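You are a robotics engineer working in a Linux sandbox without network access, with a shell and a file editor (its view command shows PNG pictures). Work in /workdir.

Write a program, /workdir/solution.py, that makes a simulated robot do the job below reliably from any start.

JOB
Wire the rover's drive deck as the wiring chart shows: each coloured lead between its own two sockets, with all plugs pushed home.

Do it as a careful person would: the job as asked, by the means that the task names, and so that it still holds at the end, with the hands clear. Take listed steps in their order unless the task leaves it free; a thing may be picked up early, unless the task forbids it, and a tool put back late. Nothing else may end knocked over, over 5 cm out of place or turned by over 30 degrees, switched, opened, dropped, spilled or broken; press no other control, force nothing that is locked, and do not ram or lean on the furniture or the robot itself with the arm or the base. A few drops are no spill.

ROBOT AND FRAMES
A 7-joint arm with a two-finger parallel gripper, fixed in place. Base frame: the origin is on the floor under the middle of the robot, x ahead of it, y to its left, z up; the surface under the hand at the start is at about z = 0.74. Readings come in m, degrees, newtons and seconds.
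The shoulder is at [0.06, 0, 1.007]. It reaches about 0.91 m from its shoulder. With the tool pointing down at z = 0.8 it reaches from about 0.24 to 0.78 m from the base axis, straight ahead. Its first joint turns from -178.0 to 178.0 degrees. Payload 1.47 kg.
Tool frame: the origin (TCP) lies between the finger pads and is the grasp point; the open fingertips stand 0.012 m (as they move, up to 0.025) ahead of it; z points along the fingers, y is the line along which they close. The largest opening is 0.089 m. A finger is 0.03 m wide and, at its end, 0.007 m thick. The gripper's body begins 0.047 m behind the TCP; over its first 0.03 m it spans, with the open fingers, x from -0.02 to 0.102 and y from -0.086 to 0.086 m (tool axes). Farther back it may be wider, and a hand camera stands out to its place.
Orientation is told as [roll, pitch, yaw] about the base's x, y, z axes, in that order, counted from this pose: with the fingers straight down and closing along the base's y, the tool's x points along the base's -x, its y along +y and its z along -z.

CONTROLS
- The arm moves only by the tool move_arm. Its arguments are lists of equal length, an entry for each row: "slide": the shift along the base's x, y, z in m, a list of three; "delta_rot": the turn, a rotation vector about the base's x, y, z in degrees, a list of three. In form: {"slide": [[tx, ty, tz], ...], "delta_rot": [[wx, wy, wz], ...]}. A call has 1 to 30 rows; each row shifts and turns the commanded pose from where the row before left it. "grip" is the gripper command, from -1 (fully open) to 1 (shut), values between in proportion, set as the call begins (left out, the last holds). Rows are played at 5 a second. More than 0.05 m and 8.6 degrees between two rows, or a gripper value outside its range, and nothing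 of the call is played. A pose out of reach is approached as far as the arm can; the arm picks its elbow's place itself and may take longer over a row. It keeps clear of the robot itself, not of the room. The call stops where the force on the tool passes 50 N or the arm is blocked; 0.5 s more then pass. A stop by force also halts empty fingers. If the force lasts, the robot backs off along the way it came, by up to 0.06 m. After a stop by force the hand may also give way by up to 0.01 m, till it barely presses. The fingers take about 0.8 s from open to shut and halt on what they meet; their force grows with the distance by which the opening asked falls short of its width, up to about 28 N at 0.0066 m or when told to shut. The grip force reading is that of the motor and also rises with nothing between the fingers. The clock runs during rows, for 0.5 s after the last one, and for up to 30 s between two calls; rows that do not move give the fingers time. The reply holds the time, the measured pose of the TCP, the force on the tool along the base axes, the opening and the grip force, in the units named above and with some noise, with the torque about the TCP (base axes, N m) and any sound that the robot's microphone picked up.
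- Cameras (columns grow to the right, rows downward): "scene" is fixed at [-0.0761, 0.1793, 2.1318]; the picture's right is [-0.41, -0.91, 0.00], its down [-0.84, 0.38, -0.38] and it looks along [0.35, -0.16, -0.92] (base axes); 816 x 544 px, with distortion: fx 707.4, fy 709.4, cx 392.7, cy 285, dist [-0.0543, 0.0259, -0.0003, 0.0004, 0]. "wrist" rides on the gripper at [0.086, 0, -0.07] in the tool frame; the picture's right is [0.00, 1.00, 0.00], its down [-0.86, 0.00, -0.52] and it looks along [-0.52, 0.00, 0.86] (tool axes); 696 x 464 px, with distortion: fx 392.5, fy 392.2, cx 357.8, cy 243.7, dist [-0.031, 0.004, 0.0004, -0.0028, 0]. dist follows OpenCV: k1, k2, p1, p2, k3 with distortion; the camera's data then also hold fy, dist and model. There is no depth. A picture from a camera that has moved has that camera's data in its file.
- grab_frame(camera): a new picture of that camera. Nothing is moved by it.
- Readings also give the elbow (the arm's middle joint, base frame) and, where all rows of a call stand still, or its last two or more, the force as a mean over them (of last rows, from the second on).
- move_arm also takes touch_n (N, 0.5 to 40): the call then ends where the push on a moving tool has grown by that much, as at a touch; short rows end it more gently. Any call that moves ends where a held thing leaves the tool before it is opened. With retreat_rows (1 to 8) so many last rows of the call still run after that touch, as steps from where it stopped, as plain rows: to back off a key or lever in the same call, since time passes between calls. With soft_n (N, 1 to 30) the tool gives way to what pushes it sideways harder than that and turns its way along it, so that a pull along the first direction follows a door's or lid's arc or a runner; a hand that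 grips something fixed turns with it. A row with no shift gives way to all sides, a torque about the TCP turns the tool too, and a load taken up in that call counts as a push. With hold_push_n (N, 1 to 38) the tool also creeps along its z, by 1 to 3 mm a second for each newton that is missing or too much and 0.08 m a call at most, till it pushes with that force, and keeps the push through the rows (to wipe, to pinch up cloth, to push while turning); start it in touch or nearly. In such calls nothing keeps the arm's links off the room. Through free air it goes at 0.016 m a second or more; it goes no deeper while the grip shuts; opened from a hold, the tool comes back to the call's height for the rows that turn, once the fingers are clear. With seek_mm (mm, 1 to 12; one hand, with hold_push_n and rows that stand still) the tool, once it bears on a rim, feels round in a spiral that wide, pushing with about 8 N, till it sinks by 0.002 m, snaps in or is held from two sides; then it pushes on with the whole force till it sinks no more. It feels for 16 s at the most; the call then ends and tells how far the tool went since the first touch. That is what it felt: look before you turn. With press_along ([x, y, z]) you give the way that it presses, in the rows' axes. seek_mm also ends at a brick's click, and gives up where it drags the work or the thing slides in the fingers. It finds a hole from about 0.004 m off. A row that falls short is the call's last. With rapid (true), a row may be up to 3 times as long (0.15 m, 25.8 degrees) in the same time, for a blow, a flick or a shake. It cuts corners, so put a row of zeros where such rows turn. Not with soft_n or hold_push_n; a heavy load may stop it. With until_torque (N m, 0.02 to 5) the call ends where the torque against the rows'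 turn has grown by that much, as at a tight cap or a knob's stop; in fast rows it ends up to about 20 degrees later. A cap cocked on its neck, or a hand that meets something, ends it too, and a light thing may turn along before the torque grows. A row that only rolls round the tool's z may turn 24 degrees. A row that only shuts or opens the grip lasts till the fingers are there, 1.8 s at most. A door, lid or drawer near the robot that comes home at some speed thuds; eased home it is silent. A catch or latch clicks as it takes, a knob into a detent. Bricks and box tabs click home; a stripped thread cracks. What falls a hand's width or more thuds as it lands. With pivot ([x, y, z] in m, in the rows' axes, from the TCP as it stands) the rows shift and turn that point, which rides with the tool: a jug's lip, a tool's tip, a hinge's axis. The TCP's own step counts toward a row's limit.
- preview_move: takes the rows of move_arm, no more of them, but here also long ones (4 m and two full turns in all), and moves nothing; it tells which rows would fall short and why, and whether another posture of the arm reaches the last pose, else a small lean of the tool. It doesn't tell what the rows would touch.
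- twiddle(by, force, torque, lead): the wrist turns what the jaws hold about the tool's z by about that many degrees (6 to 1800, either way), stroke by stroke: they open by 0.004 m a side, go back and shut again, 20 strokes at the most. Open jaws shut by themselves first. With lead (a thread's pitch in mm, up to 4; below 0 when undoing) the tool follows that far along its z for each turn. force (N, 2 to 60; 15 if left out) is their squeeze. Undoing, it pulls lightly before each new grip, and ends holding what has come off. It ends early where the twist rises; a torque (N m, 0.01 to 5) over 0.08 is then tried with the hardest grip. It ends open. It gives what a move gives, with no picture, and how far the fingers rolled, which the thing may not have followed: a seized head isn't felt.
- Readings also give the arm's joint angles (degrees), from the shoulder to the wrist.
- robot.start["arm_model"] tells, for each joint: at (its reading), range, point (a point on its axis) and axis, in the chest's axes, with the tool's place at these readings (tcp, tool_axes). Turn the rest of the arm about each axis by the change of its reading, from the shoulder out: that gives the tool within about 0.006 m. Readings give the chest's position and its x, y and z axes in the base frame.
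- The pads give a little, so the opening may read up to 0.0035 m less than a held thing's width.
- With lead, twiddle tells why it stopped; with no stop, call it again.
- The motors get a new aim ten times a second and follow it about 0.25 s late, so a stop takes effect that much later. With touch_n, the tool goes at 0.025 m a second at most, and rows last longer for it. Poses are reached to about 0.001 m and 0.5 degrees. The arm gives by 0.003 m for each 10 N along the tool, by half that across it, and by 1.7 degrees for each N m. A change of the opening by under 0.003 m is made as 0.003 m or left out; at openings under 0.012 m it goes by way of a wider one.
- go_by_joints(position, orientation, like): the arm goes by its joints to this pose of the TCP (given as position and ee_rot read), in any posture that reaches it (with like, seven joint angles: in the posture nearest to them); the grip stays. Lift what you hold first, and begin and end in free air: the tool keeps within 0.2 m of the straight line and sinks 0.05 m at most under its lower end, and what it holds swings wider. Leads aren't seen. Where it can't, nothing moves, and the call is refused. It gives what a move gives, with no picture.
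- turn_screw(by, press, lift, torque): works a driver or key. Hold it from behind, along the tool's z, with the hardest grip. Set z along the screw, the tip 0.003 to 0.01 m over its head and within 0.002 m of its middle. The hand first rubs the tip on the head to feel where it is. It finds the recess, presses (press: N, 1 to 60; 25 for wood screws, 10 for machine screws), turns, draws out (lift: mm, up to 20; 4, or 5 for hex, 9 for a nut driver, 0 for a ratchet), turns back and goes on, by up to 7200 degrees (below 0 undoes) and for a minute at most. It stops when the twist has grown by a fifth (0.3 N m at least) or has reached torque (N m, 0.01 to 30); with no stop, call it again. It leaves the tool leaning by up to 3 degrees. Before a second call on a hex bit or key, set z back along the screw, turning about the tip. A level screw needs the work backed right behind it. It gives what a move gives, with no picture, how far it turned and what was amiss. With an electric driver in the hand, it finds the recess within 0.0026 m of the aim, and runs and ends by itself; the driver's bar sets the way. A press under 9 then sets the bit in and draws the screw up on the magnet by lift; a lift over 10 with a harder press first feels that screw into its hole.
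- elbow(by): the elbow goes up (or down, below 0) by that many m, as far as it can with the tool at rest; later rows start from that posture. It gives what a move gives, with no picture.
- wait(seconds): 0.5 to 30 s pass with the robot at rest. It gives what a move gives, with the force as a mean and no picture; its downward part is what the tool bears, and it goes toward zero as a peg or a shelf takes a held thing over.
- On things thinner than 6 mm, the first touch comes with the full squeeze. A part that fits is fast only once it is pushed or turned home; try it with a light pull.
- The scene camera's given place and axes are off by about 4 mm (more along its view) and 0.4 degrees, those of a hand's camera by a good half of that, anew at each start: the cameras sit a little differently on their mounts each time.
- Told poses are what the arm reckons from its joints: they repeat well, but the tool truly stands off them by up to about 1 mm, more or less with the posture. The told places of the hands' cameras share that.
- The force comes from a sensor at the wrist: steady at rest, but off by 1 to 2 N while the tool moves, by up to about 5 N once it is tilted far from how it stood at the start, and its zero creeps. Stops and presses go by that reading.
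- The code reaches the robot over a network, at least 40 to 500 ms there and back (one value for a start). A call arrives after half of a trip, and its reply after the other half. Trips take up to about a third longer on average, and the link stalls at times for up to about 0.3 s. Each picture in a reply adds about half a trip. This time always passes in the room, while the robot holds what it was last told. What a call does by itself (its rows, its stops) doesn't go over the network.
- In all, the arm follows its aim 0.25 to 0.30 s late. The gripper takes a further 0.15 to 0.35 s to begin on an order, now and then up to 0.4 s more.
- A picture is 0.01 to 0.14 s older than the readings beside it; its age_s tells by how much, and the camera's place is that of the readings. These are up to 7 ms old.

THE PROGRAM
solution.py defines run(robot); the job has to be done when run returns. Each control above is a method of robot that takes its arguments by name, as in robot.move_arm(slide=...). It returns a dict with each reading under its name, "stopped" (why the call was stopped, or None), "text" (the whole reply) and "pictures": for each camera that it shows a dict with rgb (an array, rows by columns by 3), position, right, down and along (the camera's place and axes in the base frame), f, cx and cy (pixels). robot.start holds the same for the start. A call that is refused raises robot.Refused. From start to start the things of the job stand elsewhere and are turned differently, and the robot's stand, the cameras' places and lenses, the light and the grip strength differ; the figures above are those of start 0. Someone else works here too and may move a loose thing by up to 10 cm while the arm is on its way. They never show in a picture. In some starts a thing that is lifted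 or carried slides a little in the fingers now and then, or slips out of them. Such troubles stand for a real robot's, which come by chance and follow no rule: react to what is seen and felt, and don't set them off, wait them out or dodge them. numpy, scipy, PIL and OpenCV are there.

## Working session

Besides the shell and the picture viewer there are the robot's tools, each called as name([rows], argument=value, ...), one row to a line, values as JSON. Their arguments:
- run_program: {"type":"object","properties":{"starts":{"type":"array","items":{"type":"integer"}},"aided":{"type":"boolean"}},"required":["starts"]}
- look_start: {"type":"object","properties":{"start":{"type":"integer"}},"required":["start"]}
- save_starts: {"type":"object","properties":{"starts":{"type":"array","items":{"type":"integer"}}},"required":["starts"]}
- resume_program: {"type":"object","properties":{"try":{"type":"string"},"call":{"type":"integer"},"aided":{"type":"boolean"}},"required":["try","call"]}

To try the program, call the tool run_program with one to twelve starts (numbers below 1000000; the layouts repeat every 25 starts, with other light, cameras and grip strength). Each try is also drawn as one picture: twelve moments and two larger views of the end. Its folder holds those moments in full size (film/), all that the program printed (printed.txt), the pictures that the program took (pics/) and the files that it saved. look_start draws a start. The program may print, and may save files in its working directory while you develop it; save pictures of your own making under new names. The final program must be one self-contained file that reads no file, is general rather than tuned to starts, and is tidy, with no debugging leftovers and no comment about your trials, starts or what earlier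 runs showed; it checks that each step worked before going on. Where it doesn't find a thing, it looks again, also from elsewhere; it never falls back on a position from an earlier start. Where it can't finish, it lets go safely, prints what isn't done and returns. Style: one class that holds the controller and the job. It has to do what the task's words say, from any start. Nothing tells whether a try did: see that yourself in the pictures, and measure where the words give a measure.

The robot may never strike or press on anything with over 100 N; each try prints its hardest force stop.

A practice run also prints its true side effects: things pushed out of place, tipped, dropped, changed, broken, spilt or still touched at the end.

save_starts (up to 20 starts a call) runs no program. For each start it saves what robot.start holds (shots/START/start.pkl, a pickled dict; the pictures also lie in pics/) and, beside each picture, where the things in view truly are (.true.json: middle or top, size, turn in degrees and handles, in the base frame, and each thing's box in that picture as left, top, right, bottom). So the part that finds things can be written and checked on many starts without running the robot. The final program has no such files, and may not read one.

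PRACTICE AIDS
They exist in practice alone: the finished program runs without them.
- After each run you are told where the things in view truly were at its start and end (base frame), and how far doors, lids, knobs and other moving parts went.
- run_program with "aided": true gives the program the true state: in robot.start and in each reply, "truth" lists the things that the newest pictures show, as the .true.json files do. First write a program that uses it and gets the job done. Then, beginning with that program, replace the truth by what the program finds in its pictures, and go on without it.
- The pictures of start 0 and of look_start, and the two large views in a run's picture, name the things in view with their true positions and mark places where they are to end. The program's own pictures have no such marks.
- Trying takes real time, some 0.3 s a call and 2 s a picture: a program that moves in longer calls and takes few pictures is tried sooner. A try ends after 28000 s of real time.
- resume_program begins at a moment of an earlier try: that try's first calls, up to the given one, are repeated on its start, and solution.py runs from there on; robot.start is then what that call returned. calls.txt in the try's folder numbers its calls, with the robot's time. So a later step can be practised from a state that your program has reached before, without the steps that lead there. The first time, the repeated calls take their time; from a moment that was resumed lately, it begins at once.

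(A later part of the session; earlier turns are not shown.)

```bash
cd /workdir && sed -n 520,1000p solution.py
```

```text
        self.deck, self.skew, self.found_deck = (TABLE + DECK_HEIGHT) * UP, 0.0, False
        self.chart = None  # the chart's pose
        self.plan = {}  # each lead's two sockets
        self.order = []  # the order in which the leads are taken off the table
        self.views = {}  # the last picture of the table on either side of the deck
        self.expected = {}  # the side on which a lead's loose plugs are looked for first
        self.laid = {}  # where a lead's free end was left
        self.held = None  # how the plug in the fingers sits
        self.seated = {}  # the colour of the plug in each filled socket
        self.seats = {}  # the yaw with which that plug can be gripped again
        self.pops = 0  # how many of the plugs that were heard to come out are accounted for
        self.tried = {name: [] for name in SOCKETS}  # the ways in which each socket has been approached
        self.missed = []  # the places of plugs that could not be taken
        self.misses = dict.fromkeys(COLOURS, 0)  # how often in a row that has happened to each lead
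        self.troubles = {colour: [] for colour in COLOURS}

    # Moving

    def listen(self, reply):
        for sound in self.heard:
            self.heard[sound] += any(line.startswith('heard') and sound in line for line in reply['text'].splitlines())
        return reply

    def note(self, reply):
        self.state = self.listen(reply)
        self.tcp = np.array(reply['position'])
        self.axes = Rotation.from_euler('xyz', reply['ee_rot'], degrees=True).as_matrix() @ tool_axes(180, 0)
        self.force = np.array(reply['force'])

    @property
    def pose(self):
        return (self.tcp, *tool_angles(self.axes))

    @property
    def tip(self):
        return self.tcp + self.axes @ self.held.tip

    @property
    def clicks(self):
        """How many more plugs were heard to go in than to come out."""
        return self.heard['snap'] - self.heard['pop']

    def play(self, slides, turns=None, **options):
        """Plays rows, and tells whether they ran to their end."""
        slides = np.array(slides, float)
        turns = 0 * slides if turns is None else np.array(turns, float)
        for first in range(0, len(slides), 30):
            self.note(self.robot.move_arm(slide=slides[first:first + 30].tolist(),
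                                          delta_rot=turns[first:first + 30].tolist(), **options))
            if self.held and self.state['opening'] < .011:
                self.held = None
                raise RuntimeError('the plug slipped out of the fingers')
            if self.state['stopped']:
                return False
        return True

    def spread(self, opening):
        self.play([STILL], grip=grip_for(opening))

    def path(self, goals, step=.045, angle=8.0):
        """Close poses from here through the goals; the yaw goes the way round that the last joint allows."""
        place, yaw, tilt = self.pose
        wound = bearing(place - SHOULDER) - self.state['joint angles'][6]
        if abs(wrap(yaw - bearing(place - SHOULDER))) < 150:
            wound = bearing(place - SHOULDER)
        poses = [np.array([*place, wound + wrap(yaw - wound), tilt])]
        for place, yaw, tilt in goals:
            ahead = bearing(place - SHOULDER)
            start, last = poses[-1], poses[-1][3] + wrap(yaw - poses[-1][3])
            change = np.array([*place, last if abs(last - ahead) < 185 else ahead + wrap(yaw - ahead), tilt]) - start
            count = int(np.ceil(max(np.linalg.norm(change[:3]) / step, np.hypot(*change[3:]) / angle, 1)))
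            poses += [start + change * (i + 1) / count for i in range(count)]
        return [(pose[:3], pose[3], pose[4]) for pose in poses[1:]]

    def rows(self, poses):
        frames = [self.axes] + [tool_axes(yaw, tilt) for _, yaw, tilt in poses]
        turns = [Rotation.from_matrix(new @ old.T).as_rotvec(degrees=True) for old, new in zip(frames, frames[1:])]
        return np.diff([self.tcp] + [pose[0] for pose in poses], axis=0), np.array(turns)

    def passable(self, goals, skip=None):
        """Whether the arm can take the hand through some poses, without its meeting anything fixed."""
        if any(spare_reach(*pose) < 0 for pose in goals):
            return False
        if any(self.clearance(*pose, skip) < 0 for pose in self.path(goals, .06, 15)[1:]):
            return False
        ways = (self.path(goals, .15 * coarse, 20 * coarse) for coarse in (1, 1.5, 2, 4))
        slides, turns = self.rows(next(poses for poses in ways if len(poses) <= 30))
        try:
            reply = self.listen(self.robot.preview_move(slide=slides.tolist(), delta_rot=turns.tolist()))
        except self.robot.Refused:
            return False
        return 'fall short' not in reply['text']

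    def move(self, *goals, step=.045, **options):
        """Goes through some poses, and tells how far it ended from the last."""
        slides, turns = self.rows(self.path(goals, step))
        parts = (np.linalg.norm(turns, axis=1) // 8.5).astype(int) + 1
        slides, turns = (np.repeat(rows / parts[:, None], parts, axis=0) for rows in (slides, turns))
        self.play([*slides, STILL], [*turns, STILL], **options)
        return np.linalg.norm(self.tcp - goals[-1][0])

    def fly(self, *goals, **options):
        if self.move(*goals, **options) > .012:
            self.play([STILL] * 8, soft_n=3)
            raise RuntimeError('the hand did not get where it was going')

    def disentangle(self):
        """Takes the hand gently up, with empty fingers swung out from under the cord; if one catches, otherwise."""
        start = place, yaw, tilt = self.pose
        ways = [(.07, 0, 10), (0, 0, tilt), (-.05, 0, tilt), (.05, .06, 10), (.05, -.06, 10), (.12, 0, 30)]
        for ahead, aside, lean in ways[bool(self.held):]:
            shift, lean = ahead * heading(yaw) + aside * heading(yaw + 90), max(lean, tilt)
            goals = [drawn_in(place + .7 * shift + .04 * UP, yaw, (tilt + lean) / 2),
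                     drawn_in(*at_height((place + shift, yaw, lean), self.deck[2] + OVER_ARCHES))]
            if min(self.clearance(*pose) for pose in goals) > 0:
                self.move(*goals, touch_n=4)
                if not self.state['stopped']:
                    return
                self.move(start, touch_n=8)
        self.move(drawn_in(*at_height(start, self.deck[2] + .24)), touch_n=40)
        if self.state['stopped']:
            self.move(start, step=.01)
            raise RuntimeError('a cord has caught on the hand')

    def rise(self):
        """Takes the hand straight up, and then as near the robot as it takes to get high over everything."""
        if self.arches() and self.tcp[2] < self.deck[2] + OVER_ARCHES - .01 and self.beside_plate(self.tcp) < .05:
            self.disentangle()
        place, yaw, tilt = self.pose
        if place[2] < self.deck[2] + .2:
            self.move(drawn_in(*at_height(self.pose, max(place[2], self.deck[2] + .14))),
                      drawn_in(*at_height((place, yaw, np.clip(tilt, -15, 30)), self.deck[2] + .24)))

    def route(self, goal, *then, skip=None):
        """A clear way over the deck and its leads to a pose, such that the poses after it are in reach, or None."""
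        place, yaw, tilt = self.pose
        most = 20 if abs(self.path([goal])[-1][1] - self.path([self.pose])[0][1]) > 60 else 90
        heights = self.deck[2] + np.array([.18, .25, .32])
        for height in heights:
            goals = [drawn_in(*at_height((place, yaw, min(tilt, most)), np.clip(place[2], height, heights[-1]))),
                     drawn_in(*at_height((*goal[:2], min(goal[2], most)), max(height, goal[0][2]))), goal]
            if self.passable(goals + list(then), skip):
                return goals
        return None

    def unwind(self, pose):
        """Takes the empty hand to a high pose, with the arm in its plain posture."""
        place, yaw, tilt = pose
        self.rise()
        ahead = bearing(place - SHOULDER)
        angles = Rotation.from_matrix(tool_axes(yaw, tilt) @ tool_axes(180, 0).T).as_euler('xyz', degrees=True)
        try:
            self.note(self.robot.go_by_joints(position=place.tolist(), orientation=angles.tolist(),
                                              like=[ahead, 0, 0, 105, 0, 75, wrap(ahead - yaw)]))
        except self.robot.Refused:
            self.move(pose)

    # The room

    @property
    def table(self):
        return self.deck[2] - DECK_HEIGHT

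    def on_deck(self, points):
        return self.deck + np.asarray(points) @ turn([0, 0, self.skew]).T

    def socket(self, name):
        return self.on_deck((*SOCKETS[name], 0))

    def beside_plate(self, point):
        """How far a point lies outside the deck's outline."""
        return box_distance(((point - self.deck) @ turn([0, 0, self.skew]))[:2], np.negative(PLATE[:2]), PLATE[:2])

    def arches(self):
        """The ends of the leads that are done."""
        return [list(map(self.socket, ends)) for colour, ends in self.plan.items() if not self.open_ends(colour)]

    def room(self, points, skip=None):
        """How far points are from the deck, the plugs in it, the counter and the chart."""
        local = (points - self.deck) @ turn([0, 0, self.skew])
        boxes = [((-PLATE[0], -PLATE[1], -1), (*PLATE[:2], PLATE[2] - DECK_HEIGHT))]
        boxes += [((x - .005, y - .005, -1), (x + .005, y + .005, BOLT[2] - DECK_HEIGHT))
                  for x, y in corners((-1, 1), (-1, 1)) * BOLT[:2]]
        boxes += [((x0, y0, -1), (x1, y1, 0)) for x0, x1, y0, y1, _ in BLOCKS]
        boxes += [((-1, -2, -1), (1, y, z)) for y, z in COUNTER]
        boxes += [((x - .009, y - .009, 0), (x + .009, y + .009, .042))
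                  for x, y in (SOCKETS[name] for name in self.seated if name != skip)]
        low, high = np.array(boxes).transpose(1, 0, 2)
        distance = box_distance(local[:, None], low, high).min(1)
        if self.chart is not None:
            x, y, z = ((points - self.chart[:3]) @ turn([0, 0, self.chart[3]])).T
            lean = np.radians(CHART.lean)
            beyond = np.array([np.maximum(z * np.sin(lean) - x * np.cos(lean), x - CHART.foot),
                               np.abs(y) - CHART.half, z - CHART.length * np.cos(lean)])
            distance = np.minimum(distance, np.linalg.norm(np.maximum(beyond, 0), axis=0) - .008)
        return distance

    def clearance(self, place, yaw, tilt, skip=None):
        """The least gap between the hand or wrist and the fixed things; the fingers may come to the table."""
        axes = tool_axes(yaw, tilt)
        aside = unit(np.cross(heading(bearing(place - SHOULDER) + 90), axes[:, 2]))
        balls = np.vstack([FINGER_BALLS, HAND_BALLS])
        centres = np.vstack([place + balls[:, :3] @ axes.T, place - WRIST.behind * axes[:, 2] + WRIST.aside * aside])
        radii = np.append(balls[:, 3], WRIST.radius)
        over_table = (centres[:, 2] - radii - self.table)[len(FINGER_BALLS):]
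        return min((self.room(centres, skip) - radii).min(), over_table.min())

    # Looking

    def look(self):
        picture = self.listen(self.robot.grab_frame(camera='wrist'))['pictures']['wrist']
        left, _, right = np.linalg.svd(np.transpose([picture[name] for name in ('right', 'down', 'along')]))
        lens = np.array([[picture['f'], 0, picture['cx']], [0, picture['fy'], picture['cy']], [0, 0, 1.0]])
        shot = SimpleNamespace(place=np.array(picture['position']), axes=left @ right, lens=lens, maps={},
                               dist=np.array(picture['dist'], float), rgb=picture['rgb'].astype(np.float32) / 255)
        shot = remounted(shot, self.mount)
        shot.clear = 1 - cover(shot, [self.tcp + solid @ self.axes.T for solid in finger_solids(self.state['opening'])])
        shot.range = (shot.place[2] - self.table) / max(-shot.axes[2, 2], .5)
        if not self.found_deck:
            self.white = table_white(shot)
        develop(shot, self.white)
        self.mask_mimics(shot)
        return shot

    def mask_mimics(self, shot):
        """Marks, for each colour, the known things that could be taken for a loose plug of it."""
        chart = []
        if self.chart is not None:
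            across, along = corners((-CHART.half - .006, CHART.half + .006), (0, CHART.length + .005)).T
            face = chart_points(self.chart, across, along)
            chart = [np.vstack([face, face[::2] + CHART.foot * heading(self.chart[3])])]
        shot.mimics = {}
        for colour in COLOURS:
            blocks = [self.on_deck(corners((x0 - .002, x1 + .002), (y0 - .002, y1 + .002), (-.028, .001)))
                      for x0, x1, y0, y1, like in BLOCKS if colour in like or colour == 'white']
            plugs = [self.socket(name) + corners((-.013, .013), (-.013, .013), (0, .05))
                     for name, own in self.seated.items() if own == colour]
            shot.mimics[colour] = cover(shot, chart + blocks + plugs)

    def viewpoint(self, target, distance, yaw, tilt, above=6):
        """The pose that shows a target from a distance, some degrees above the middle of the picture."""
        lens = target - distance * tool_axes(yaw, tilt + above) @ in_tool(-LENS_TILT)
        return lens - tool_axes(yaw, tilt) @ LENS, yaw, tilt

    def find_deck(self):
        """Finds the green hub from high up."""
        for x, y in ((.42, -.04), (.36, .12), (.36, -.2), (.5, -.04)):
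            self.unwind((np.array([x, y, self.table + .34]), 0, 28))
            shot = self.look()
            grid = level_grid(np.array([x + .04, y, self.deck[2]]), .2, .3, .002)
            score = cv2.blur(sample(shot, likeness(shot, 'green'), grid), (99, 39), borderType=cv2.BORDER_CONSTANT)
            if score.max() > .4:
                self.deck, self.found_deck = grid[np.unravel_index(score.argmax(), score.shape)], True
                return
        raise RuntimeError('the deck was not found')

    def read_chart(self):
        """Finds the chart and reads from its coloured dots which two sockets each lead has."""
        for across, distance in ((0, .46), (.08, .42), (-.08, .42), (0, .52)):
            self.fly(self.viewpoint(self.deck + (.24, across, .09), distance, 0, 50, above=8))
            shot = self.look()
            pose, match = find_chart(shot, np.array([self.deck[0] + .19, self.deck[1], self.table]))
            if match > .35:
                self.chart = pose
                inner, outer = read_dots(shot, pose, HUB), read_dots(shot, pose, OUTER)
                if inner and outer:
                    self.plan = {colour: (inner[colour], outer[colour]) for colour in COLOURS}
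                    return
        raise RuntimeError('the chart could not be read')

    def gauge_deck(self):
        """Finds the deck's exact pose and how the camera sits on its mount, from the sockets seen from all round."""
        sightings = []
        for distance, yaw, tilt in ((.30, 50, 40), (.28, 100, 5), (.26, 0, 25), (.28, -100, 5), (.30, -50, 40)):
            self.fly(self.viewpoint(self.deck, distance, yaw, tilt))
            shot = self.look()
            rings = [(place, ring_centre(shot, self.socket(name), .008)[0]) for name, place in SOCKETS.items()]
            rings = [((*place, 0), project(shot, ring)) for place, ring in rings if ring is not None]
            if rings:
                sightings.append((shot, *map(np.array, zip(*rings))))

        def misfit(trial):
            deck, axes = self.deck + trial[:3] / 1000, turn([0, 0, trial[3]])
            errors = [project(remounted(shot, trial[4:]), deck + places @ axes.T) - pixels
                      for shot, places, pixels in sightings]
            return np.concatenate([np.vstack(errors).ravel(), trial[4:7] / 10, trial[7:]])

        fit = least_squares(misfit, np.zeros(10), loss='cauchy', f_scale=.5) if sightings else None
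        if fit is None or (np.abs(fit.fun) < 1).sum() < 50:
            raise RuntimeError('the sockets were not found')
        self.deck, self.skew, self.mount = self.deck + fit.x[:3] / 1000, fit.x[3], fit.x[4:]
        self.chart[2] = self.table

    def overview(self, side):
        """Looks over the table on the left (1) or right (-1) of the deck."""
        self.unwind(drawn_in(*self.viewpoint(self.deck + (.04, side * .33, -.03), .52, side * 90, 18, above=13)))
        self.views[side] = self.look()
        return self.views[side]

    def side_of(self, point):
        return 1 if point[1] > self.deck[1] else -1

    def anchor(self, colour):
        """The socket in which a lead has one end, or None."""
        return next((name for name, own in self.seated.items() if own == colour), None)

    def free_ends(self, but):
        """Where the other leads that have one end plugged in were left with their other end."""
        return {colour: end for colour, end in self.laid.items() if colour != but and len(self.open_ends(colour)) == 1}

    def plugs_in(self, shot, colour, anywhere=False):
        """The loose plugs of a lead that a picture shows, the likeliest first, and how likely they are together."""
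        anchor = self.anchor(colour)
        anywhere = anywhere or anchor
        centre = self.socket(anchor) if anchor else on_level(shot, (shot.lens[0, 2], 180), self.table)
        fits = [locate_plug([shot], colour, lump, self.table)
                for lump in lumps(shot, colour, centre, .29 if anchor else .34, self.table)
                if bare(shot, level_grid(lump, .04, .04, .004)) > .55 or anywhere and self.room(lump[None])[0] < .03]
        fits = [(plug, mark / 2 if self.misses_at(plug) and not anchor else mark)
                for plug, mark in fits if mark > (.3 if anywhere else .5)]
        fits.sort(key=lambda fit: -fit[1])
        fits = next((pair for pair in itertools.combinations(fits, 2)
                     if not anchor and one_lead(shot, colour, pair[0][0], pair[1][0])), fits[:1])
        return [plug for plug, _ in fits], sum(mark for _, mark in fits)

    def find_plugs(self, colour):
        """The loose plugs of a lead, and the picture that shows them."""
        first, anchor = self.expected.get(colour, 1), self.anchor(colour)
        finds = []
        for side in (first, -first):
            shot = self.overview(side)
            finds.append((*self.plugs_in(shot, colour), shot))
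            if finds[-1][1] > (.5 if anchor else 1.1):
                break
        for yaw in (first * 50, -first * 50, first * 130, -first * 130):
            if max(find[1] for find in finds) < .5:
                self.unwind(drawn_in(*self.viewpoint(self.deck + .12 * heading(yaw), .4, yaw, 25, above=10)))
                shot = self.look()
                finds.append((*self.plugs_in(shot, colour, anywhere=True), shot))
        plugs, _, shot = max(finds, key=lambda find: find[1])
        if not plugs:
            raise RuntimeError('no loose plug was found')
        self.expected[colour] = self.side_of(plugs[0])
        return plugs, shot

    # Taking a plug

    def grasp(self, colour, plug, angle, askew=0):
        """How to take a plug by the back half of its body, with its pin at an angle to the fingers."""
        pin, anchor, ahead = plug_axes(plug)[:, 0], self.anchor(colour), bearing(plug[:3] - SHOULDER)
        yaw = bearing(plug[:3] - self.socket(anchor)) if anchor and pin[2] < -.8 else bearing(pin)
        yaw = yaw if abs(pin @ heading(yaw + 90)) < .2 else bearing(pin)
        yaw = ahead + np.clip(wrap(yaw + askew - ahead), 2 - WRIST.swing, WRIST.swing - 2)
        tilt = np.degrees(np.arctan2(pin @ heading(yaw), -pin[2])) - angle
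        axes = tool_axes(yaw, tilt)
        sine, _, cosine = in_tool(angle)
        for below in np.arange(.007, .001, -.0005):
            along = min(below / cosine, -HEEL)
            middle = np.array([HEEL + along, 0, FINGERTIP - (below - along * cosine) / sine]) + .001 * in_tool(angle)
            place = plug[:3] - axes @ middle
            ends = place + FINGER_ENDS @ axes.T
            if min(ends[:, 2].min() - self.table, self.room(ends).min()) > .0008:
                break
        width = 2 * np.abs((np.vstack(plug_solids(plug, (BODY, SLEEVE))) - plug[:3]) @ axes[:, 1]).max()
        back = -axes @ in_tool(-38 if self.beside_plate(plug[:3]) > .015 else -np.clip(tilt, 0, 38))
        return SimpleNamespace(pose=(place, yaw, tilt), angle=angle, askew=askew, plug=plug, width=width, back=back,
                               before=(place + .07 * back, yaw, tilt))

    def misses_at(self, plug):
        return sum(np.linalg.norm(plug[:3] - place) < .02 for place in self.missed)

    def grasps(self, colour, plug):
        """The grasps that there is room for; first those that leave least to swivel, or steeper ones after a miss."""
        least = (0, 50, 62)[self.misses_at(plug) % 3]
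        angles = sorted((30, 34, 24, 18, 44, 50, 56, 62, STEEPEST), key=lambda angle: angle < least) + [78, 89]
        ways = [(angle, 0) for angle in angles]
        if self.beside_plate(plug[:3]) > .05:
            ways += [(angle, side * askew) for askew in (15, 25, 35, 45) for side in (-1, 1) for angle in (34, 44)]
        return (grasp for grasp in (self.grasp(colour, plug, *way) for way in ways) if -32 < grasp.pose[2] < 61
                and min(self.clearance(*grasp.pose), spare_reach(*grasp.pose)) > 0)

    def best_grasp(self, colour, plug):
        """The first grasp that the hand can get to, with the way to just before it, or None."""
        place, yaw, tilt = self.pose
        for grasp in self.grasps(colour, plug):
            grasp.off = max(np.linalg.norm(grasp.before[0] - place) / .17, abs(wrap(grasp.pose[1] - yaw)) / 35,
                            abs(grasp.pose[2] - tilt) / 40)
            near = grasp.off < (1 if self.beside_plate(plug[:3]) > .015 else .3)
            direct = near and self.passable([grasp.before, grasp.pose])
            grasp.way = [grasp.before] if direct else self.route(grasp.before, grasp.pose)
            if grasp.way:
                return grasp
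        return None

    def crowding(self, shot, colour, plug):
        """How much of the room that the fingers need beside a plug is taken by other leads."""
        places = corners(np.arange(-.022, .013, .002), (-.019, -.016, -.013, -.01, .01, .013, .016, .019), (-.005,))
        points = (plug[:3] + places @ turn([0, 0, plug[3]]).T)[None]
        others = [sample(shot, likeness(shot, other), points) for other in COLOURS if other != colour]
        return np.max(others, axis=0).mean()

    def relocate(self, shots, colour, plug):
        """A plug as the last pictures show it, even if it has moved, and whether both pictures agree on it."""
        best = fit_plug(shots, colour, plug, self.table)
        near = sorted(lumps(shots[-1], colour, plug, .13, self.table), key=lambda lump: np.linalg.norm(lump - plug[:3]))
        if best[1] < .8 and near:
            best = max(best, locate_plug(shots, colour, near[0], self.table), key=lambda fit: fit[1])
        if best[1] > .4:
            return best[0], True
        singly = [locate_plug(shots[-1:], colour, lump, self.table) for lump in near[:3]]
        best = max([best] + singly, key=lambda fit: fit[1])
        if best[1] < .35:
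            raise RuntimeError('the plug is not where it was')
        return best[0], False

    def look_aside(self, colour, plug):
        """A near picture of a plug from beside the way that the hand will come, or None."""
        place, yaw, tilt = next(self.grasps(colour, plug), self.grasp(colour, plug, 60)).pose
        sides = [(place + .14 * UP + side * .12 * heading(yaw + 90), yaw, np.clip(tilt, 25, 42)) for side in (-1, 1)]
        for side in sorted(sides, key=lambda side: abs(np.linalg.norm((side[0] - self.deck)[:2]) - .38)):
            goals = self.route(side if self.beside_plate(side[0]) > .01 else at_height(side, self.deck[2] + .18))
            if goals:
                self.fly(*goals, grip=grip_for(AJAR))
                return self.look()
        return None

    def comb(self, colour, grasp, shots):
        """If another lead's free end would be shut in between the fingers, pushes it aside; tells whether it did."""
        place, yaw, tilt = grasp.pose
        gap = corners(np.arange(-.016, .017, .002), np.arange(-.013, .014, .001), np.arange(-.01, .025, .002))
        gap, taken = gap @ tool_axes(yaw, tilt).T, np.zeros(len(gap), bool)
        for other, end in self.free_ends(colour).items():
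            seen = [sample(shot, loose(shot, other), place + gap[None])[0] for shot in shots]
            taken |= (np.min(seen, axis=0) > .5) & (self.side_of(end) == self.side_of(place))
        if taken.sum() < 60:
            return False
        aside = heading(yaw + 90) * np.sign(gap[taken].mean(0) @ heading(yaw + 90))
        start = at_height((grasp.plug[:3] + .04 * heading(yaw) - .008 * aside, yaw, 8), self.table + FINGERTIP + .004)
        for stroke in (.048, .036):
            if self.passable([raised(start, .045), start, (start[0] + stroke * aside, yaw, 8)]):
                self.spread(0)
                self.fly(raised(start, .045), raised(start, .025))
                self.move(start, touch_n=4)
                self.move((self.tcp + stroke * aside, yaw, 8), touch_n=8)
                self.move(raised(self.pose, .06))
                return True
        return False

    def close_in(self, colour, plug, shot):
        """Looks at a plug from aside and from over it, and returns its grasp with the hand just before it."""
        for attempt in range(4):
            aside = self.look_aside(colour, plug)
            if aside:
                plug, shot = self.relocate([shot, aside], colour, plug)[0], aside
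            shots = [shot]
            for _ in range(3):
                grasp = self.best_grasp(colour, plug)
                if grasp is None:
                    raise RuntimeError('the plug is out of reach')
                if len(shots) > 1 and grasp.off < .3:
                    if attempt < 2 and self.anchor(colour) and self.comb(colour, grasp, shots):
                        break
                    return grasp
                self.fly(*grasp.way, grip=grip_for(max(AJAR, grasp.width + .009)))
                shots = [shot, self.look()]
                plug, agreed = self.relocate(shots, colour, plug)
                if not agreed:
                    break
            shot = shots[-1]
        raise RuntimeError('the plug does not keep still')

    def rake(self, grasp):
        """Opens the fingers along the table as far as there is room, to shove aside what is in their way."""
        def fits(opening):
            knuckles = self.tcp + corners((0,), (-.05 - opening / 2, .05 + opening / 2), (-.05,)) @ self.axes.T
            return self.beside_plate(grasp.plug[:3]) > 0 and self.room(knuckles).min() > .008

        self.press(6, [STILL] * 10, grip=grip_for(next(filter(fits, (WIDEST, .07, .05)), AJAR + .006)))
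        self.move(raised(self.pose, .025), grasp.before, touch_n=15)
        self.spread(AJAR)
```

```bash
cd /workdir && sed -n 1000,1444p solution.py
```

```text
    def pick_up(self, colour, grasp):
        """Closes the fingers on a plug and lifts it; one that they can only get askew is dragged into the open."""
        place, yaw, tilt = grasp.pose
        self.fly(grasp.before, (place + .03 * grasp.back, yaw, tilt), grip=grip_for(max(AJAR, grasp.width + .009)))
        if self.move((place + .012 * grasp.back, yaw, tilt), grasp.pose, step=.025, touch_n=8) < .003:
            self.spread(0)
            if grasp.askew:
                aside = heading(grasp.plug[3] - np.copysign(90, grasp.askew))
                self.move((place + .045 * aside + .003 * UP, yaw, tilt), touch_n=8)
                self.let_go()
                raise RuntimeError('there was no room to take the plug')
        if not .0135 < self.state['opening'] < (.0178 if grasp.width < .0175 else .0235):
            self.rake(grasp)
            raise RuntimeError('the fingers did not close on the plug')
        self.held = hold_of(colour, (grasp.plug[:3] - self.tcp) @ self.axes * (1, 0, 1), grasp.angle)
        self.fly(raised(grasp.pose, .04))

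    def take(self, colour):
        """Finds the loose plugs of a lead and takes the handier one."""
        plugs, shot = self.find_plugs(colour)

        def cost(plug):
            grasp = self.best_grasp(colour, plug)
            return (200 * self.crowding(shot, colour, plug) + 40 * self.misses_at(plug)
                    + (grasp.angle + 2 * abs(grasp.askew) + 2000 * grasp.width if grasp else 300))

        plug = min(plugs, key=cost) if len(plugs) > 1 else plugs[0]
        try:
            self.pick_up(colour, self.close_in(colour, plug, shot))
        except RuntimeError:
            self.missed.append(plug[:3])
            raise

    # Carrying it

    def carrying(self, point, yaw, tilt, hold=None):
        """The pose that has the tip of the held plug at a point."""
        return point - tool_axes(yaw, tilt) @ (hold or self.held).tip, yaw, tilt

    def pushing(self, name, yaw, tilt):
        """The hand's poses with the held plug at a socket's mouth, and with it home and the hand given way."""
        mouth, upright = self.socket(name), swivelled(self.held, self.held.angle + tilt - SLANT)
        seat = mouth - (PINS[self.held.colour][0] - PROUD) * UP
        return [self.carrying(mouth, yaw, tilt), self.carrying(seat, yaw, tilt - SLANT, upright)]

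    def entries(self, name, cord):
        """The hand's yaws and tilts for a socket, best first, with the cord to leave it towards a bearing."""
        mouth, options = self.socket(name), []
        now, trailing = self.path([self.pose])[0][1], not self.anchor(self.held.colour)
        for yaw in bearing(mouth - SHOULDER) + np.arange(-150, 151, 15):
            hand, twist = mouth + np.outer((.04, .08, .11, .14), heading(yaw)), abs(wrap(yaw + 180 - cord))
            cost = ((twist / 22) ** 2 + 25 * trailing * ramp(twist, 50, 80) + abs(yaw - now) / 40
                    + sum(8 * ramp(segment_distance(hand, *ends), .07, .02).sum() for ends in self.arches())
                    + sum(15 * ramp(abs(wrap(yaw - old.yaw)), 50, 10) for old in self.tried[name]))
            for lean in (SLANT, 14, 19, 24, 29, 34, 40, 46):
                tilt = lean - self.held.angle
                poses = self.pushing(name, yaw, tilt)
                if tilt > -36 and min(min(self.clearance(*pose), spare_reach(*pose)) for pose in poses) > 0:
                    cramped = 12 * ramp(spare_reach(*poses[1]), .06, 0)
                    options.append((cost + cramped + lean + 4 * (lean > SLANT), yaw, tilt))
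                    break
        return [option[1:] for option in sorted(options)]

    def lay_ways(self, name):
        """The bearings from a socket in which its lead's other end may be left on the table, best first."""
        mouth, colour = self.socket(name), self.held.colour
        middle, others = FAN.get(name, np.copysign(90, SOCKETS[name][1])), self.free_ends(colour).values()

        def cost(angle):
            way = heading(angle)
            end = (mouth + SPAN * way) * (1, 1, 0) + self.table * UP
            line = mouth + np.arange(.03, .19, .01)[:, None] * way + .035 * UP
            grasp = self.grasp(colour, np.array([*end[:2], self.table + .016, angle, 30, 0]), 30)
            return (20 * (1 - bare(self.views[self.side_of(end)], level_grid(end, .03, .03, .005), colour))
                    + 1000 * max(0, .032 - self.beside_plate(end))
                    + 1000 * max(0, .042 - self.room(end[None] + .02 * UP)[0])
                    + 1000 * max(0, .01 - min(self.clearance(*grasp.pose) + .009, spare_reach(*grasp.pose)))
                    + sum(30 * ramp(np.linalg.norm((end - other)[:2]), .055, .02) for other in others)
                    + sum(2 * ramp(segment_distance(line, *ends), .03, .01).sum() for ends in self.arches())
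                    + sum(14 * ramp(abs(wrap(angle - old.way)), 15, 3) for old in self.tried[name])
                    + abs(angle - self.skew - middle))

        return sorted(self.skew + np.sign(middle) * np.arange(52, 129, 4), key=cost)

    def hoisted(self, goal):
        """The poses that lift the whole lead clear of the deck and the other leads, and take it over a pose."""
        place, yaw, tilt = self.pose
        height = self.table + .40
        return [drawn_in(*at_height((place - .04 * heading(yaw) * (tilt > 10), yaw, np.clip(tilt, -10, 10)), height)),
                drawn_in(*at_height((*goal[:2], 0), height))]

    def leave_at(self, place):
        """Notes where the held lead's free end is to be looked for."""
        self.laid[self.held.colour], self.expected[self.held.colour] = place, self.side_of(place)

    def trail(self, name, way, yaw, tilt):
        """The poses that trail the held lead to a socket from a bearing, or None if the arm can't take them."""
        mouth, out = self.socket(name), heading(way)
        for start, lean in ((SPAN, 75), (.16, 70), (.16, 55)):
            lay = way + 180, lean - self.held.angle
            goals = [self.carrying(mouth + start * out + .17 * UP, *lay),
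                     self.carrying(mouth + .03 * out + OVER_LEADS * UP, *lay),
                     self.carrying(mouth + .09 * UP, *lay), self.carrying(mouth + HOVER * UP, yaw, tilt)]
            goals = self.hoisted(goals[0]) + goals
            if self.passable(goals + self.pushing(name, yaw, tilt)):
                return goals
        return None

    def bring_first(self, name):
        """Lifts the whole lead and trails it to a socket, so that its other end is left lying on the table."""
        for ways, yaws in ((2, 2), (10, 4)):
            for way in self.lay_ways(name)[:ways]:
                for yaw, tilt in self.entries(name, way)[:yaws]:
                    goals = self.trail(name, way, yaw, tilt)
                    if goals:
                        self.tried[name].append(SimpleNamespace(yaw=yaw, way=way))
                        self.leave_at(self.socket(name) + SPAN * heading(way))
                        return self.fly(*goals)
            self.unwind(self.hoisted(self.pose)[0])
        raise RuntimeError('the socket is out of reach')

    def slackened(self, anchor, swerve=0):
        """The pose that has the held plug over the other leads and near enough to its plugged-in end."""
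        _, yaw, tilt = self.pose
        out = (self.tip - self.socket(anchor)) * (1, 1, 0)
        point = self.socket(anchor) + min(.16, np.linalg.norm(out)) * unit(out) + OVER_LEADS * UP
        return drawn_in(*self.carrying(point, yaw + swerve, min(tilt, 10)))

    def bring_second(self, name, anchor):
        """Carries a plug whose other end is plugged in to its socket, keeping the cord slack."""
        mouth = self.socket(name)
        cord = bearing(self.socket(anchor) - mouth)
        for (yaw, tilt), swerve in itertools.product(self.entries(name, cord)[:14], (0, 40, -40)):
            goals = [self.slackened(anchor, swerve), self.carrying(mouth + OVER_LEADS * UP, yaw, tilt),
                     self.carrying(mouth + HOVER * UP, yaw, tilt)]
            if self.passable(goals + self.pushing(name, yaw, tilt)):
                self.tried[name].append(SimpleNamespace(yaw=yaw, way=cord))
                return self.fly(*goals)
        raise RuntimeError('the socket is out of reach')

    def put_back(self):
        """Lays the held plug down on the table beside the deck, so that it can be taken afresh."""
        anchor, tilt = self.anchor(self.held.colour), min(50, 75 - self.held.angle)
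        if anchor:
            spots = [(self.socket(anchor) + (SPAN + .015) * heading(way), way) for way in self.lay_ways(anchor)]
        else:
            spots = [(self.deck + (.13, side * y, 0), 0) for y in (.42, .37, .32, .27) for side in (1, -1)]
            spots.sort(key=lambda spot: -bare(self.views[self.side_of(spot[0])],
                                              level_grid(spot[0] - (.13, 0, DECK_HEIGHT), .16, .03, .005)))
        for spot, yaw in spots:
            down = self.carrying(np.array([*spot[:2], self.table + .003]), yaw, tilt)
            over = drawn_in(down[0] - (.08 if anchor else .18) * heading(yaw) + .17 * UP, yaw, min(tilt, 20))
            goals = ([self.slackened(anchor)] if anchor else self.hoisted(over)) + [over, raised(down, .03)]
            if self.clearance(*raised(down, .004)) > 0 and self.passable(goals):
                self.leave_at(spot)
                self.fly(*goals)
                self.move(down, touch_n=5)
                break
        self.let_go()

    def let_go(self):
        self.held = None
        self.spread(max(AJAR, self.state['opening'] + .006))
        self.move(raised(self.pose, .035), step=.02)
        self.rise()

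    # Setting it in

    def sight_socket(self, name):
        """A socket's mouth, moved onto the line of sight in which its ring shows."""
        shot, mouth = self.look(), self.socket(name)
        ring, _ = ring_centre(shot, mouth, .004)
        if ring is None:
            return mouth
        sight = unit(ring - shot.place)
        seen = shot.place + sight * ((mouth - shot.place) @ sight)
        return seen if np.linalg.norm(seen - mouth) < .0025 else mouth

    def press(self, force, slides, turns=None, **options):
        """Plays rows while pushing straight down with a force."""
        return self.play(slides, turns, hold_push_n=force, press_along=[0, 0, -1], **options)

    def ease(self):
        """Eases the fingers on the pressed-down plug; one held by its edges may roll flat and is gripped anew."""
        for _ in range(2):
            tip = self.tip
            if self.press(13, [STILL] * 5, grip=grip_for(self.state['opening'] - .003)):
                return
            self.spread(0)
            self.held.tip = (tip - self.tcp) @ self.axes * (1, 0, 1)
            self.press(13, [STILL] * 4)

    def swivel(self, lean, yaw, mouth):
        """With the pin's tip in the mouth, eases the fingers and moves them on till the plug stands upright."""
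        ahead = heading(yaw)
        self.press(13, [STILL] * 2 + [.001 * ahead] * 5)
        if self.tip[2] > mouth[2] - .001:
            self.press(13, [STILL] * 3, seek_mm=6)
        self.ease()
        pivot = pivot_of(self.held)
        goal = (self.tcp + self.axes @ pivot) @ ahead + travel_for(lean)
        for _ in range(3):
            left = goal - (self.tcp + self.axes @ pivot) @ ahead
            if left < .0012:
                break
            left += max(-.003, (7 + self.force @ ahead) / 2000)
            count = int(left / .002) + 1
            self.press(13, [ahead * left / count] * count + [STILL] * 2)
        left = goal - (self.tcp + self.axes @ pivot) @ ahead
        self.held = swivelled(self.held, lean - np.degrees(left / LEVER[0]))
        self.press(10, [STILL] * 5, grip=grip_for(0), soft_n=1)

    def rock_home(self, yaw, clicks):
        """Pushes hard with the plug leaning a little to one side and the other, until it snaps."""
        for lean in (2, SLANT, 10, -5):
            change = lean - self.held.angle - self.pose[2]
            if abs(change) > 4.5:
                count = int(abs(change) / 2.5) + 1
                self.press(14, [STILL] * count, [-heading(yaw + 90) * change / count] * count,
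                           pivot=(self.tip - self.tcp).tolist())
            if self.clicks <= clicks:
                self.press(35, [STILL] * 7, soft_n=1)
            if self.clicks > clicks:
                return

    def stir(self, mouth, yaw):
        """Draws the pin out and takes it round the mouth, to shove away a cord that lies under the plug."""
        self.press(2, [STILL] * 4, soft_n=1)
        self.fly(raised(self.pose, mouth[2] + .004 - self.tip[2]), step=.005)
        ring = [mouth + .002 * UP + min(.012, .004 + angle / 12000) * heading(yaw + angle)
                for angle in range(0, 451, 45)]
        self.move(*(self.carrying(point, yaw, SLANT - self.held.angle) for point in ring), touch_n=10)

    def wrench(self):
        """The mean force and moment on the tool at rest."""
        readings = []
        for _ in range(3):
            self.note(self.robot.wait(seconds=.5))
            readings.append([*self.force, *self.state['moment']])
        return np.mean(readings, axis=0)

    def feel_tip(self, level):
        """With the pin pressed on a block's top, tells from force and moment how the plug sits in the fingers."""
        pressed, axes, depth = self.wrench(), self.axes, level - self.tcp[2]
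        self.move(raised(self.pose, .018))
        fx, fy, fz, mx, my, _ = pressed - self.wrench()
        tip = np.array([(depth * fx - my) / max(fz, 1), (mx + depth * fy) / max(fz, 1), depth]) @ axes
        if fz < 12 or np.linalg.norm(tip - self.held.tip) > .025 or abs(tip[1]) > .006:
            raise RuntimeError('something other than the pin bears on the deck')
        old, new = self.held.tip - pivot_of(self.held), tip - pivot_of(self.held)
        self.held.angle += np.degrees(np.arctan2(new[0], new[2]) - np.arctan2(old[0], old[2]))
        self.held.tip = tip * (1, .5, 1)

    def set_in(self, mouth, yaw, planned):
        """One go at feeling the held plug into a socket and pushing it home; tells whether it snapped."""
        lean = self.held.angle + planned if self.held.angle + planned > SLANT + 5 else SLANT
        short = (.002 - .0025 * np.sin(np.radians(lean))) * (lean > SLANT)
        landing = self.carrying(mouth + .003 * UP - short * heading(yaw), yaw, lean - self.held.angle)
        self.fly(raised(landing, .015))
        if self.move(landing, touch_n=6) > .012:
            raise RuntimeError('something is in the way of the plug')
        clicks, inside = self.clicks, False
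        if lean > SLANT:
            self.swivel(lean, yaw, mouth)
            inside = self.tip[2] < mouth[2] - .0035
        if self.clicks <= clicks and not inside:
            self.press(28, [STILL] * 3, seek_mm=6, soft_n=1)
            inside = 'sank' in str(self.state['stopped'])
        if self.clicks <= clicks and not inside:
            self.press(24, [STILL] * 6)
        if self.clicks <= clicks and np.linalg.norm((self.tip - mouth)[:2]) > .012:
            raise RuntimeError('the pin slid away from the socket')
        if self.clicks <= clicks and (inside or self.tip[2] < mouth[2] - .001):
            self.rock_home(yaw, clicks)
        if self.clicks > clicks:
            return True
        if inside or self.tip[2] < mouth[2] - .0065:
            self.stir(mouth, yaw)
        else:
            self.feel_tip(mouth[2])
        return False

    def push_fully(self, mouth):
        """Pushes a plug on past its snap till it sinks no more; fingers that are down on the block take it higher."""
        body = mouth + PROUD * UP
        for _ in range(2):
            if (self.tcp + FINGER_ENDS @ self.axes.T)[:, 2].min() < mouth[2] + .002:
                self.press(2, [STILL] * 4, soft_n=1)
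                self.spread(self.state['opening'] + .006)
                self.move(raised(self.pose, .005))
                self.spread(0)
            gripped = (body - self.tcp) @ self.axes
            self.press(32, [STILL] * 7, soft_n=1)
            if (self.tcp + self.axes @ gripped)[2] > body[2] - .001:
                break
        self.press(2, [STILL] * 4, soft_n=1)

    def plug_in(self, name):
        """From just over a socket, sets the held plug in and lets go of it."""
        _, yaw, planned = self.pose
        mouth = self.sight_socket(name)
        try:
            if not any(self.set_in(mouth, yaw, planned) for _ in range(2)):
                raise RuntimeError('the plug did not go home')
        except RuntimeError:
            self.move(raised(self.pose, HOVER), step=.015)
            self.disentangle()
            raise
        self.seated[name], self.seats[name] = self.held.colour, self.pose[1] + 45 * (self.state['opening'] > .019)
        self.held = None
        self.push_fully(mouth)
        self.let_go()

    def unplug(self, name):
        """Takes a plug out of its socket again."""
        colour, middle = self.seated[name], np.array([-.004, 0, FINGERTIP - .004])
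        seat = self.socket(name) - (PINS[colour][0] - PROUD) * UP
        for twist, angle in itertools.product((0, 180, 90, -90), (12, 0, 24)):
            hold = hold_of(colour, middle, angle)
            pose = self.carrying(seat, self.seats[name] + twist, -angle, hold)
            goals = self.clearance(*pose, name) > 0 and self.route(raised(pose, OVER_LEADS), pose, skip=name)
            if goals:
                break
        else:
            raise RuntimeError('the plugged-in end is out of reach')
        self.fly(*goals, raised(pose, .04), grip=grip_for(AJAR + .004))
        if self.move(pose, touch_n=12) < .004:
            self.spread(0)
        if not .0135 < self.state['opening'] < .0235:
            self.seats[name] += 90
            self.let_go()
            raise RuntimeError('the fingers did not close on the plugged-in end')
        self.held, self.pops = hold, self.pops + 1
        del self.seated[name]
        self.move(raised(pose, .012), step=.002)
        self.fly(raised(pose, HOVER))
        self.disentangle()

    # The job

    def survey(self):
        """Finds the deck, reads the chart, and notes where the leads lie and in which order they can be taken."""
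        self.find_deck()
        self.read_chart()
        self.gauge_deck()
        shots = {side: self.overview(side) for side in (-1, 1)}
        for colour in COLOURS:
            self.expected[colour] = max(shots, key=lambda side: self.plugs_in(shots[side], colour)[1])
        self.order = self.untangled([pair for side, shot in shots.items() for pair in crossings(
            shot, level_grid(self.deck + (.06, side * .335, .004 - DECK_HEIGHT), .26, .14, .001))])

    def inwards(self):
        """The leads from the ends of the hub inwards, so that no cord comes to lie over an empty socket of the hub."""
        return sorted(self.plan, key=lambda colour: (abs(HUB[self.plan[colour][0]][1]) < .05,
                                                     -abs(OUTER[self.plan[colour][1]][1])))

    def untangled(self, crossed):
        """The order that takes a lead before those that it lies on, and else keeps neighbours in the hub in turn."""
        weights = dict.fromkeys(crossed, 10)
        for pair in itertools.combinations(self.inwards(), 2):
            first, second = (np.array(HUB[self.plan[colour][0]]) for colour in pair)
            weights.setdefault(pair, (.04 / np.linalg.norm(first - second)) ** 4 * (1 if abs(first[1]) > .05 else .1))
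        return min(itertools.permutations(self.inwards()),
                   key=lambda order: sum(weights.get(pair, 0) for pair in itertools.combinations(order[::-1], 2)))

    def open_ends(self, colour):
        return [name for name in self.plan[colour] if name not in self.seated]

    def next_lead(self):
        """The lead whose turn it is, or None; the hub's ends come first, and a lead that keeps failing waits."""
        due = ([colour for colour in self.order if len(self.open_ends(colour)) == 2]
               + [colour for colour in reversed(self.inwards()) if len(self.open_ends(colour)) == 1])
        rounds = {colour: len(self.troubles[colour]) // 7 for colour in due}
        return min((colour for colour in due if rounds[colour] < 3), key=rounds.get, default=None)

    def wire_end(self, colour):
        """Plugs in one more end of a lead; if its free end can't be had, the other comes out and is set in afresh."""
        if self.held and (self.held.colour != colour or self.held.tries >= 2):
            self.put_back()
        if not self.held:
            self.misses[colour] += 1
            if self.misses[colour] % 4 == 0 and self.anchor(colour):
                self.unplug(self.anchor(colour))
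            else:
                self.take(colour)
            if self.held.angle > STEEPEST:
                self.put_back()
                self.take(colour)
            self.misses[colour] = 0
        self.held.tries += 1
        name, anchor = self.open_ends(colour)[0], self.anchor(colour)
        if anchor:
            self.bring_second(name, anchor)
        else:
            self.bring_first(name)
        self.plug_in(name)

    def check_seats(self):
        """Looks at the deck from three sides, and forgets the plugs whose sockets show empty."""
        for yaw in (-70, 0, 70):
            self.unwind(drawn_in(*self.viewpoint(self.deck, .4, yaw, 25)))
            shot = self.look()
            for name in list(self.seated):
                if socket_empty(shot, self.socket(name), self.seated[name]):
                    self.troubles[self.seated.pop(name)].append('it came out again')
        self.pops = self.heard['pop']

    def wire(self):
        """Plugs in end after end, trying again in other ways where something goes wrong."""
        while colour := self.next_lead():
            try:
                if self.held or self.heard['pop'] <= self.pops:
                    self.wire_end(colour)
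                if self.heard['pop'] > self.pops or not self.next_lead():
                    self.check_seats()
            except self.setbacks as trouble:
                self.troubles[colour].append(trouble)

    def withdraw(self):
        """Leaves the hand empty and clear of everything."""
        try:
            if self.held:
                self.put_back()
            self.rise()
        except self.setbacks:
            with contextlib.suppress(*self.setbacks):
                self.let_go()

    def run(self):
        try:
            self.survey()
        except self.setbacks as trouble:
            print(f'Nothing is wired: {trouble}.')
            return
        self.wire()
        self.withdraw()
        print(f'{len(self.seated)} of {len(SOCKETS)} plugs are home.')
        for colour in self.plan:
            for name in self.open_ends(colour):
                print(f'The {colour} lead is not in socket {name}: {self.troubles[colour][-1]}.')


def run(robot):
    Wiring(robot).run()
```

```bash
cd /workdir && ls runs/038_start144 && cat runs/038_start144/printed.txt && head -5 runs/038_start144/calls.txt && wc -l runs/038_start144/calls.txt && cat build.sh && cat m1.py && cat odd.py && cat t_push.py
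```

```text
calls.txt
film
film.png
pics
printed.txt
solution.py
16 of 16 plugs are home.
1 3.7 s go_by_joints
2 3.9 s grab_frame
3 5.8 s move_arm
4 6.0 s grab_frame
5 8.8 s move_arm
460 runs/038_start144/calls.txt
#!/bin/bash
# build.sh [main file]: with a main file builds the development version, without it the final one
cd /workdir
if [ -n "$1" ]; then cat src/[a-e]_*.py devtail.py $1 > solution.py; else cat src/[a-e]_*.py > solution.py; fi
python3 -m py_compile solution.py && wc -l solution.py
def run(robot):
    w = Dev(Spy(robot))
    try: w.run()
    except Exception: log(traceback.format_exc()); print('CRASH')
    log('deck', w.deck, w.skew, w.mount, w.chart, w.heard)
    print(len(w.seated), w.heard)
import subprocess,sys,re
out=subprocess.run(['python3','sumup.py']+sys.argv[1:],capture_output=True,text=True).stdout.split('\n')
for h,l in zip(out[::2],out[1::2]):
    steps=l.split(' | '); odd=[]
    for i,s in enumerate(steps):
        c=int(s.split()[1][1:]); nxt=int(steps[i+1].split()[1][1:]) if i+1<len(steps) else c
        if re.search(r'!!|STOP|touch|put_back|unplug|feel|stir|pop|thud|Error|short',s) or nxt-c>40: odd.append(s+f' [{nxt-c}]')
    print(h,len(steps),'steps:',' | '.join(odd))
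import glob,re,sys,collections,numpy as np
rows=[]
for f in sorted(glob.glob(f'runs/{sys.argv[1]}_start*/log.txt')):
    L=open(f).read().split('\n')
    def pose(l):
        m=re.search(r'\[(\S+) (\S+) (\S+)\] \[(\S+) (\S+)\] F \[(.*?)\]',l); return (float(m[3]),float(m[5]),[float(x) for x in m[6].split(',')]) if m else None
    for i,l in enumerate(L):
        if l.startswith('push_fully'):
            prev=next(pose(x) for x in L[i::-1] if pose(x)); seq=''; last=prev; F=None
            for x in L[i+1:i+16]:
                if 'hold=32' in x: p=pose(x); seq+=f'P{(last[0]-p[0])*1000:.1f} '; last=p
                elif 'grip=1.0' in x: seq+='R '; last=pose(x)
                elif 'hold=2 ' in x: F=pose(x)[2]
                elif 'grip=0.4151' in x: break
            rows.append((f[5:-8],seq,round(last[1]-prev[1],1),last[1],F))
print(collections.Counter(re.sub(r'[-\d. ]','',r[1]) for r in rows))
for r in sorted(rows,key=lambda r:r[2])[:22]: print(r)
print(np.percentile([r[2] for r in rows],[5,25,50,75]))
```

```bash
cd /workdir && for d in runs/*/; do if [ -f $d/log.txt ]; then n=$(grep -ciE "force on the tool|passed 50|stopped by force|force stop" $d/log.txt); [ "$n" != 0 ] && echo $d $n; fi; done | tail -40; ls runs/037_start121; head -c 1500 runs/037_start121/log.txt
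```

```text
runs/013_start15/ 1
runs/020_start2/ 15
runs/020_start5/ 4
runs/021_start1/ 6
runs/021_start14/ 8
runs/021_start2/ 50
runs/021_start3/ 7
runs/021_start5/ 37
runs/021_start6/ 8
runs/022_start1/ 1
runs/022_start17/ 11
runs/022_start23/ 1
runs/022_start3/ 2
runs/022_start6/ 1
runs/024_start30/ 3
runs/024_start49/ 1
runs/025_start50/ 1
runs/025_start63/ 5
runs/025_start65/ 1
runs/025_start68/ 1
runs/025_start69/ 2
runs/025_start73/ 1
runs/031_start79/ 2
runs/031_start87/ 1
runs/031_start92/ 1
runs/031_start95/ 2
runs/031_start98/ 3
runs/037_start113/ 1
runs/037_start115/ 1
runs/037_start119/ 1
runs/037_start120/ 2
runs/037_start92/ 1
calls.txt
film
film.png
log.txt
pics
printed.txt
q001.pkl
q001.png
q002.pkl
q002.png
q003.pkl
q003.png
q004.pkl
q004.png
q005.pkl
q005.png
q006.pkl
q006.png
q007.pkl
q007.png
q008.pkl
q008.png
q009.pkl
q009.png
q010.pkl
q010.png
q011.pkl
q011.png
q012.pkl
q012.png
q013.pkl
q013.png
q014.pkl
q014.png
q015.pkl
q015.png
q016.pkl
q016.png
q017.pkl
q017.png
q018.pkl
q018.png
q019.pkl
q019.png
q020.pkl
q020.png
q021.pkl
q021.png
q022.pkl
q022.png
q023.pkl
q023.png
q024.pkl
q024.png
q025.pkl
q025.png
q026.pkl
q026.png
q027.pkl
q027.png
q028.pkl
q028.png
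q029.pkl
q029.png
q030.pkl
q030.png
q031.pkl
q031.png
q032.pkl
q032.png
q033.pkl
q033.png
q034.pkl
q034.png
q035.pkl
q035.png
q036.pkl
q036.png
q037.pkl
q037.png
q038.pkl
q038.png
q039.pkl
q039.png
q040.pkl
q040.png
q041.pkl
q041.png
q042.pkl
q042.png
q043.pkl
q043.png
q044.pkl
q044.png
q045.pkl
q045.png
q046.pkl
q046.png
q047.pkl
q047.png
q048.pkl
q048.png
q049.pkl
q049.png
q050.pkl
q050.png
q051.pkl
q051.png
q052.pkl
q052.png
q053.pkl
q053.png
q054.pkl
q054.png
q055.pkl
q055.png
q056.pkl
q056.png
q057.pkl
q057.png
q058.pkl
q058.png
q059.pkl
q059.png
q060.pkl
q060.png
q061.pkl
q061.png
q062.pkl
q062.png
q063.pkl
q063.png
q064.pkl
q064.png
q065.pkl
q065.png
q066.pkl
q066.png
q067.pkl
q067.png
q068.pkl
q068.png
q069.pkl
q069.png
q070.pkl
q070.png
q071.pkl
q071.png
q072.pkl
q072.png
q073.pkl
q073.png
q074.pkl
q074.png
q075.pkl
q075.png
q076.pkl
q076.png
q077.pkl
q077.png
q078.pkl
q078.png
solution.py
  1 t4 go0  [0.4204 -0.0400 1.0796] [0.1000 27.9] F [-0.3, 0.0, -0.1] M [-0.01, -0.05, 0.01] 0.0888 0.0 J [-6, -45, -2, 146, 3, 52, -9] 
   pic 1 
  3 t6 mo4  [0.4753 -0.0499 1.1619] [0.2000 50.0] F [-0.3, 0.4, -0.3] M [-0.05, -0.06, -0.04] 0.0888 0.1 J  
   pic 2 
  5 t9 mo8  [0.3824 -0.1258 0.9530] [50.0 40.3] F [-0.4, 0.5, -0.2] M [-0.04, -0.05, -0.05] 0.0888 0.2 J  
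   pic 3 
  7 t12 mo9  [0.4435 -0.0333 0.9595] [100.0 4.8] F [0.0, -0.1, -0.1] M [0.0, 0.0, 0.01] 0.0888 0.0 J  
   pic 4 
  9 t16 mo14  [0.3982 -0.0501 0.9313] [-0.2000 25.3] F [-0.1, 0.1, -0.1] M [-0.02, -0.01, 0.0] 0.0888 0.1 J [4, -42, -17, 167, -14, 30, 0] 
   pic 5 
  11 t20 mo14  [0.4436 -0.0663 0.9585] [-100.0 4.7] F [-0.1, 0.1, 0.0] M [-0.03, -0.01, 0.01] 0.0888 0.1 J [-19, -15, 11, 134, -2, 61, 92] 
   pic 6 
  13 t23 mo9  [0.3827 0.0255 0.9542] [-50.2 40.0] F [0.1, 0.1, -0.1] M [-0.03, 0.0, 0.0] 0.0888 0.2 J  
   pic 7 
  15 t25 mo4  [0.3829 0.0257 1.0123] [-49.8 29.7] F [0.1, -0.1, -0.2] M [-0.01, 0.0, 0.0] 0.0888 0.1 J  
  16 t27 go0  [0.4859 -0.3216 1.1687] [-90.1 18.1] F [0.0, 0.2, -0.2] M [-0.04, 0.01, 0.01] 0.0888 0.0 J [-22, 5, -8, 82, -15, 84, 60] 
   pic 8 
  18 t31 go0  [0.4853 0.2189 1.1684] [90.0 17.9] F [-0.1, 0.1, -0.3] M [-0.01, -0.01, 0.01] 0.0888 0.1 J [25, -3, -6, 91, 17, 87, -71] 
   pic 9 
wire_end [red] call 19
take [red] call 19
  20 t35 go0  [0.4855 0.2186 1.1684] [89.9 17.9] F [-0.3, 0.1, -0.2] M [-0.01, -0.04, -0.01] 0.0888 0.1 J [25, -3, -6, 91, 17, 87, -71] 
   pic 10 
 fi
```

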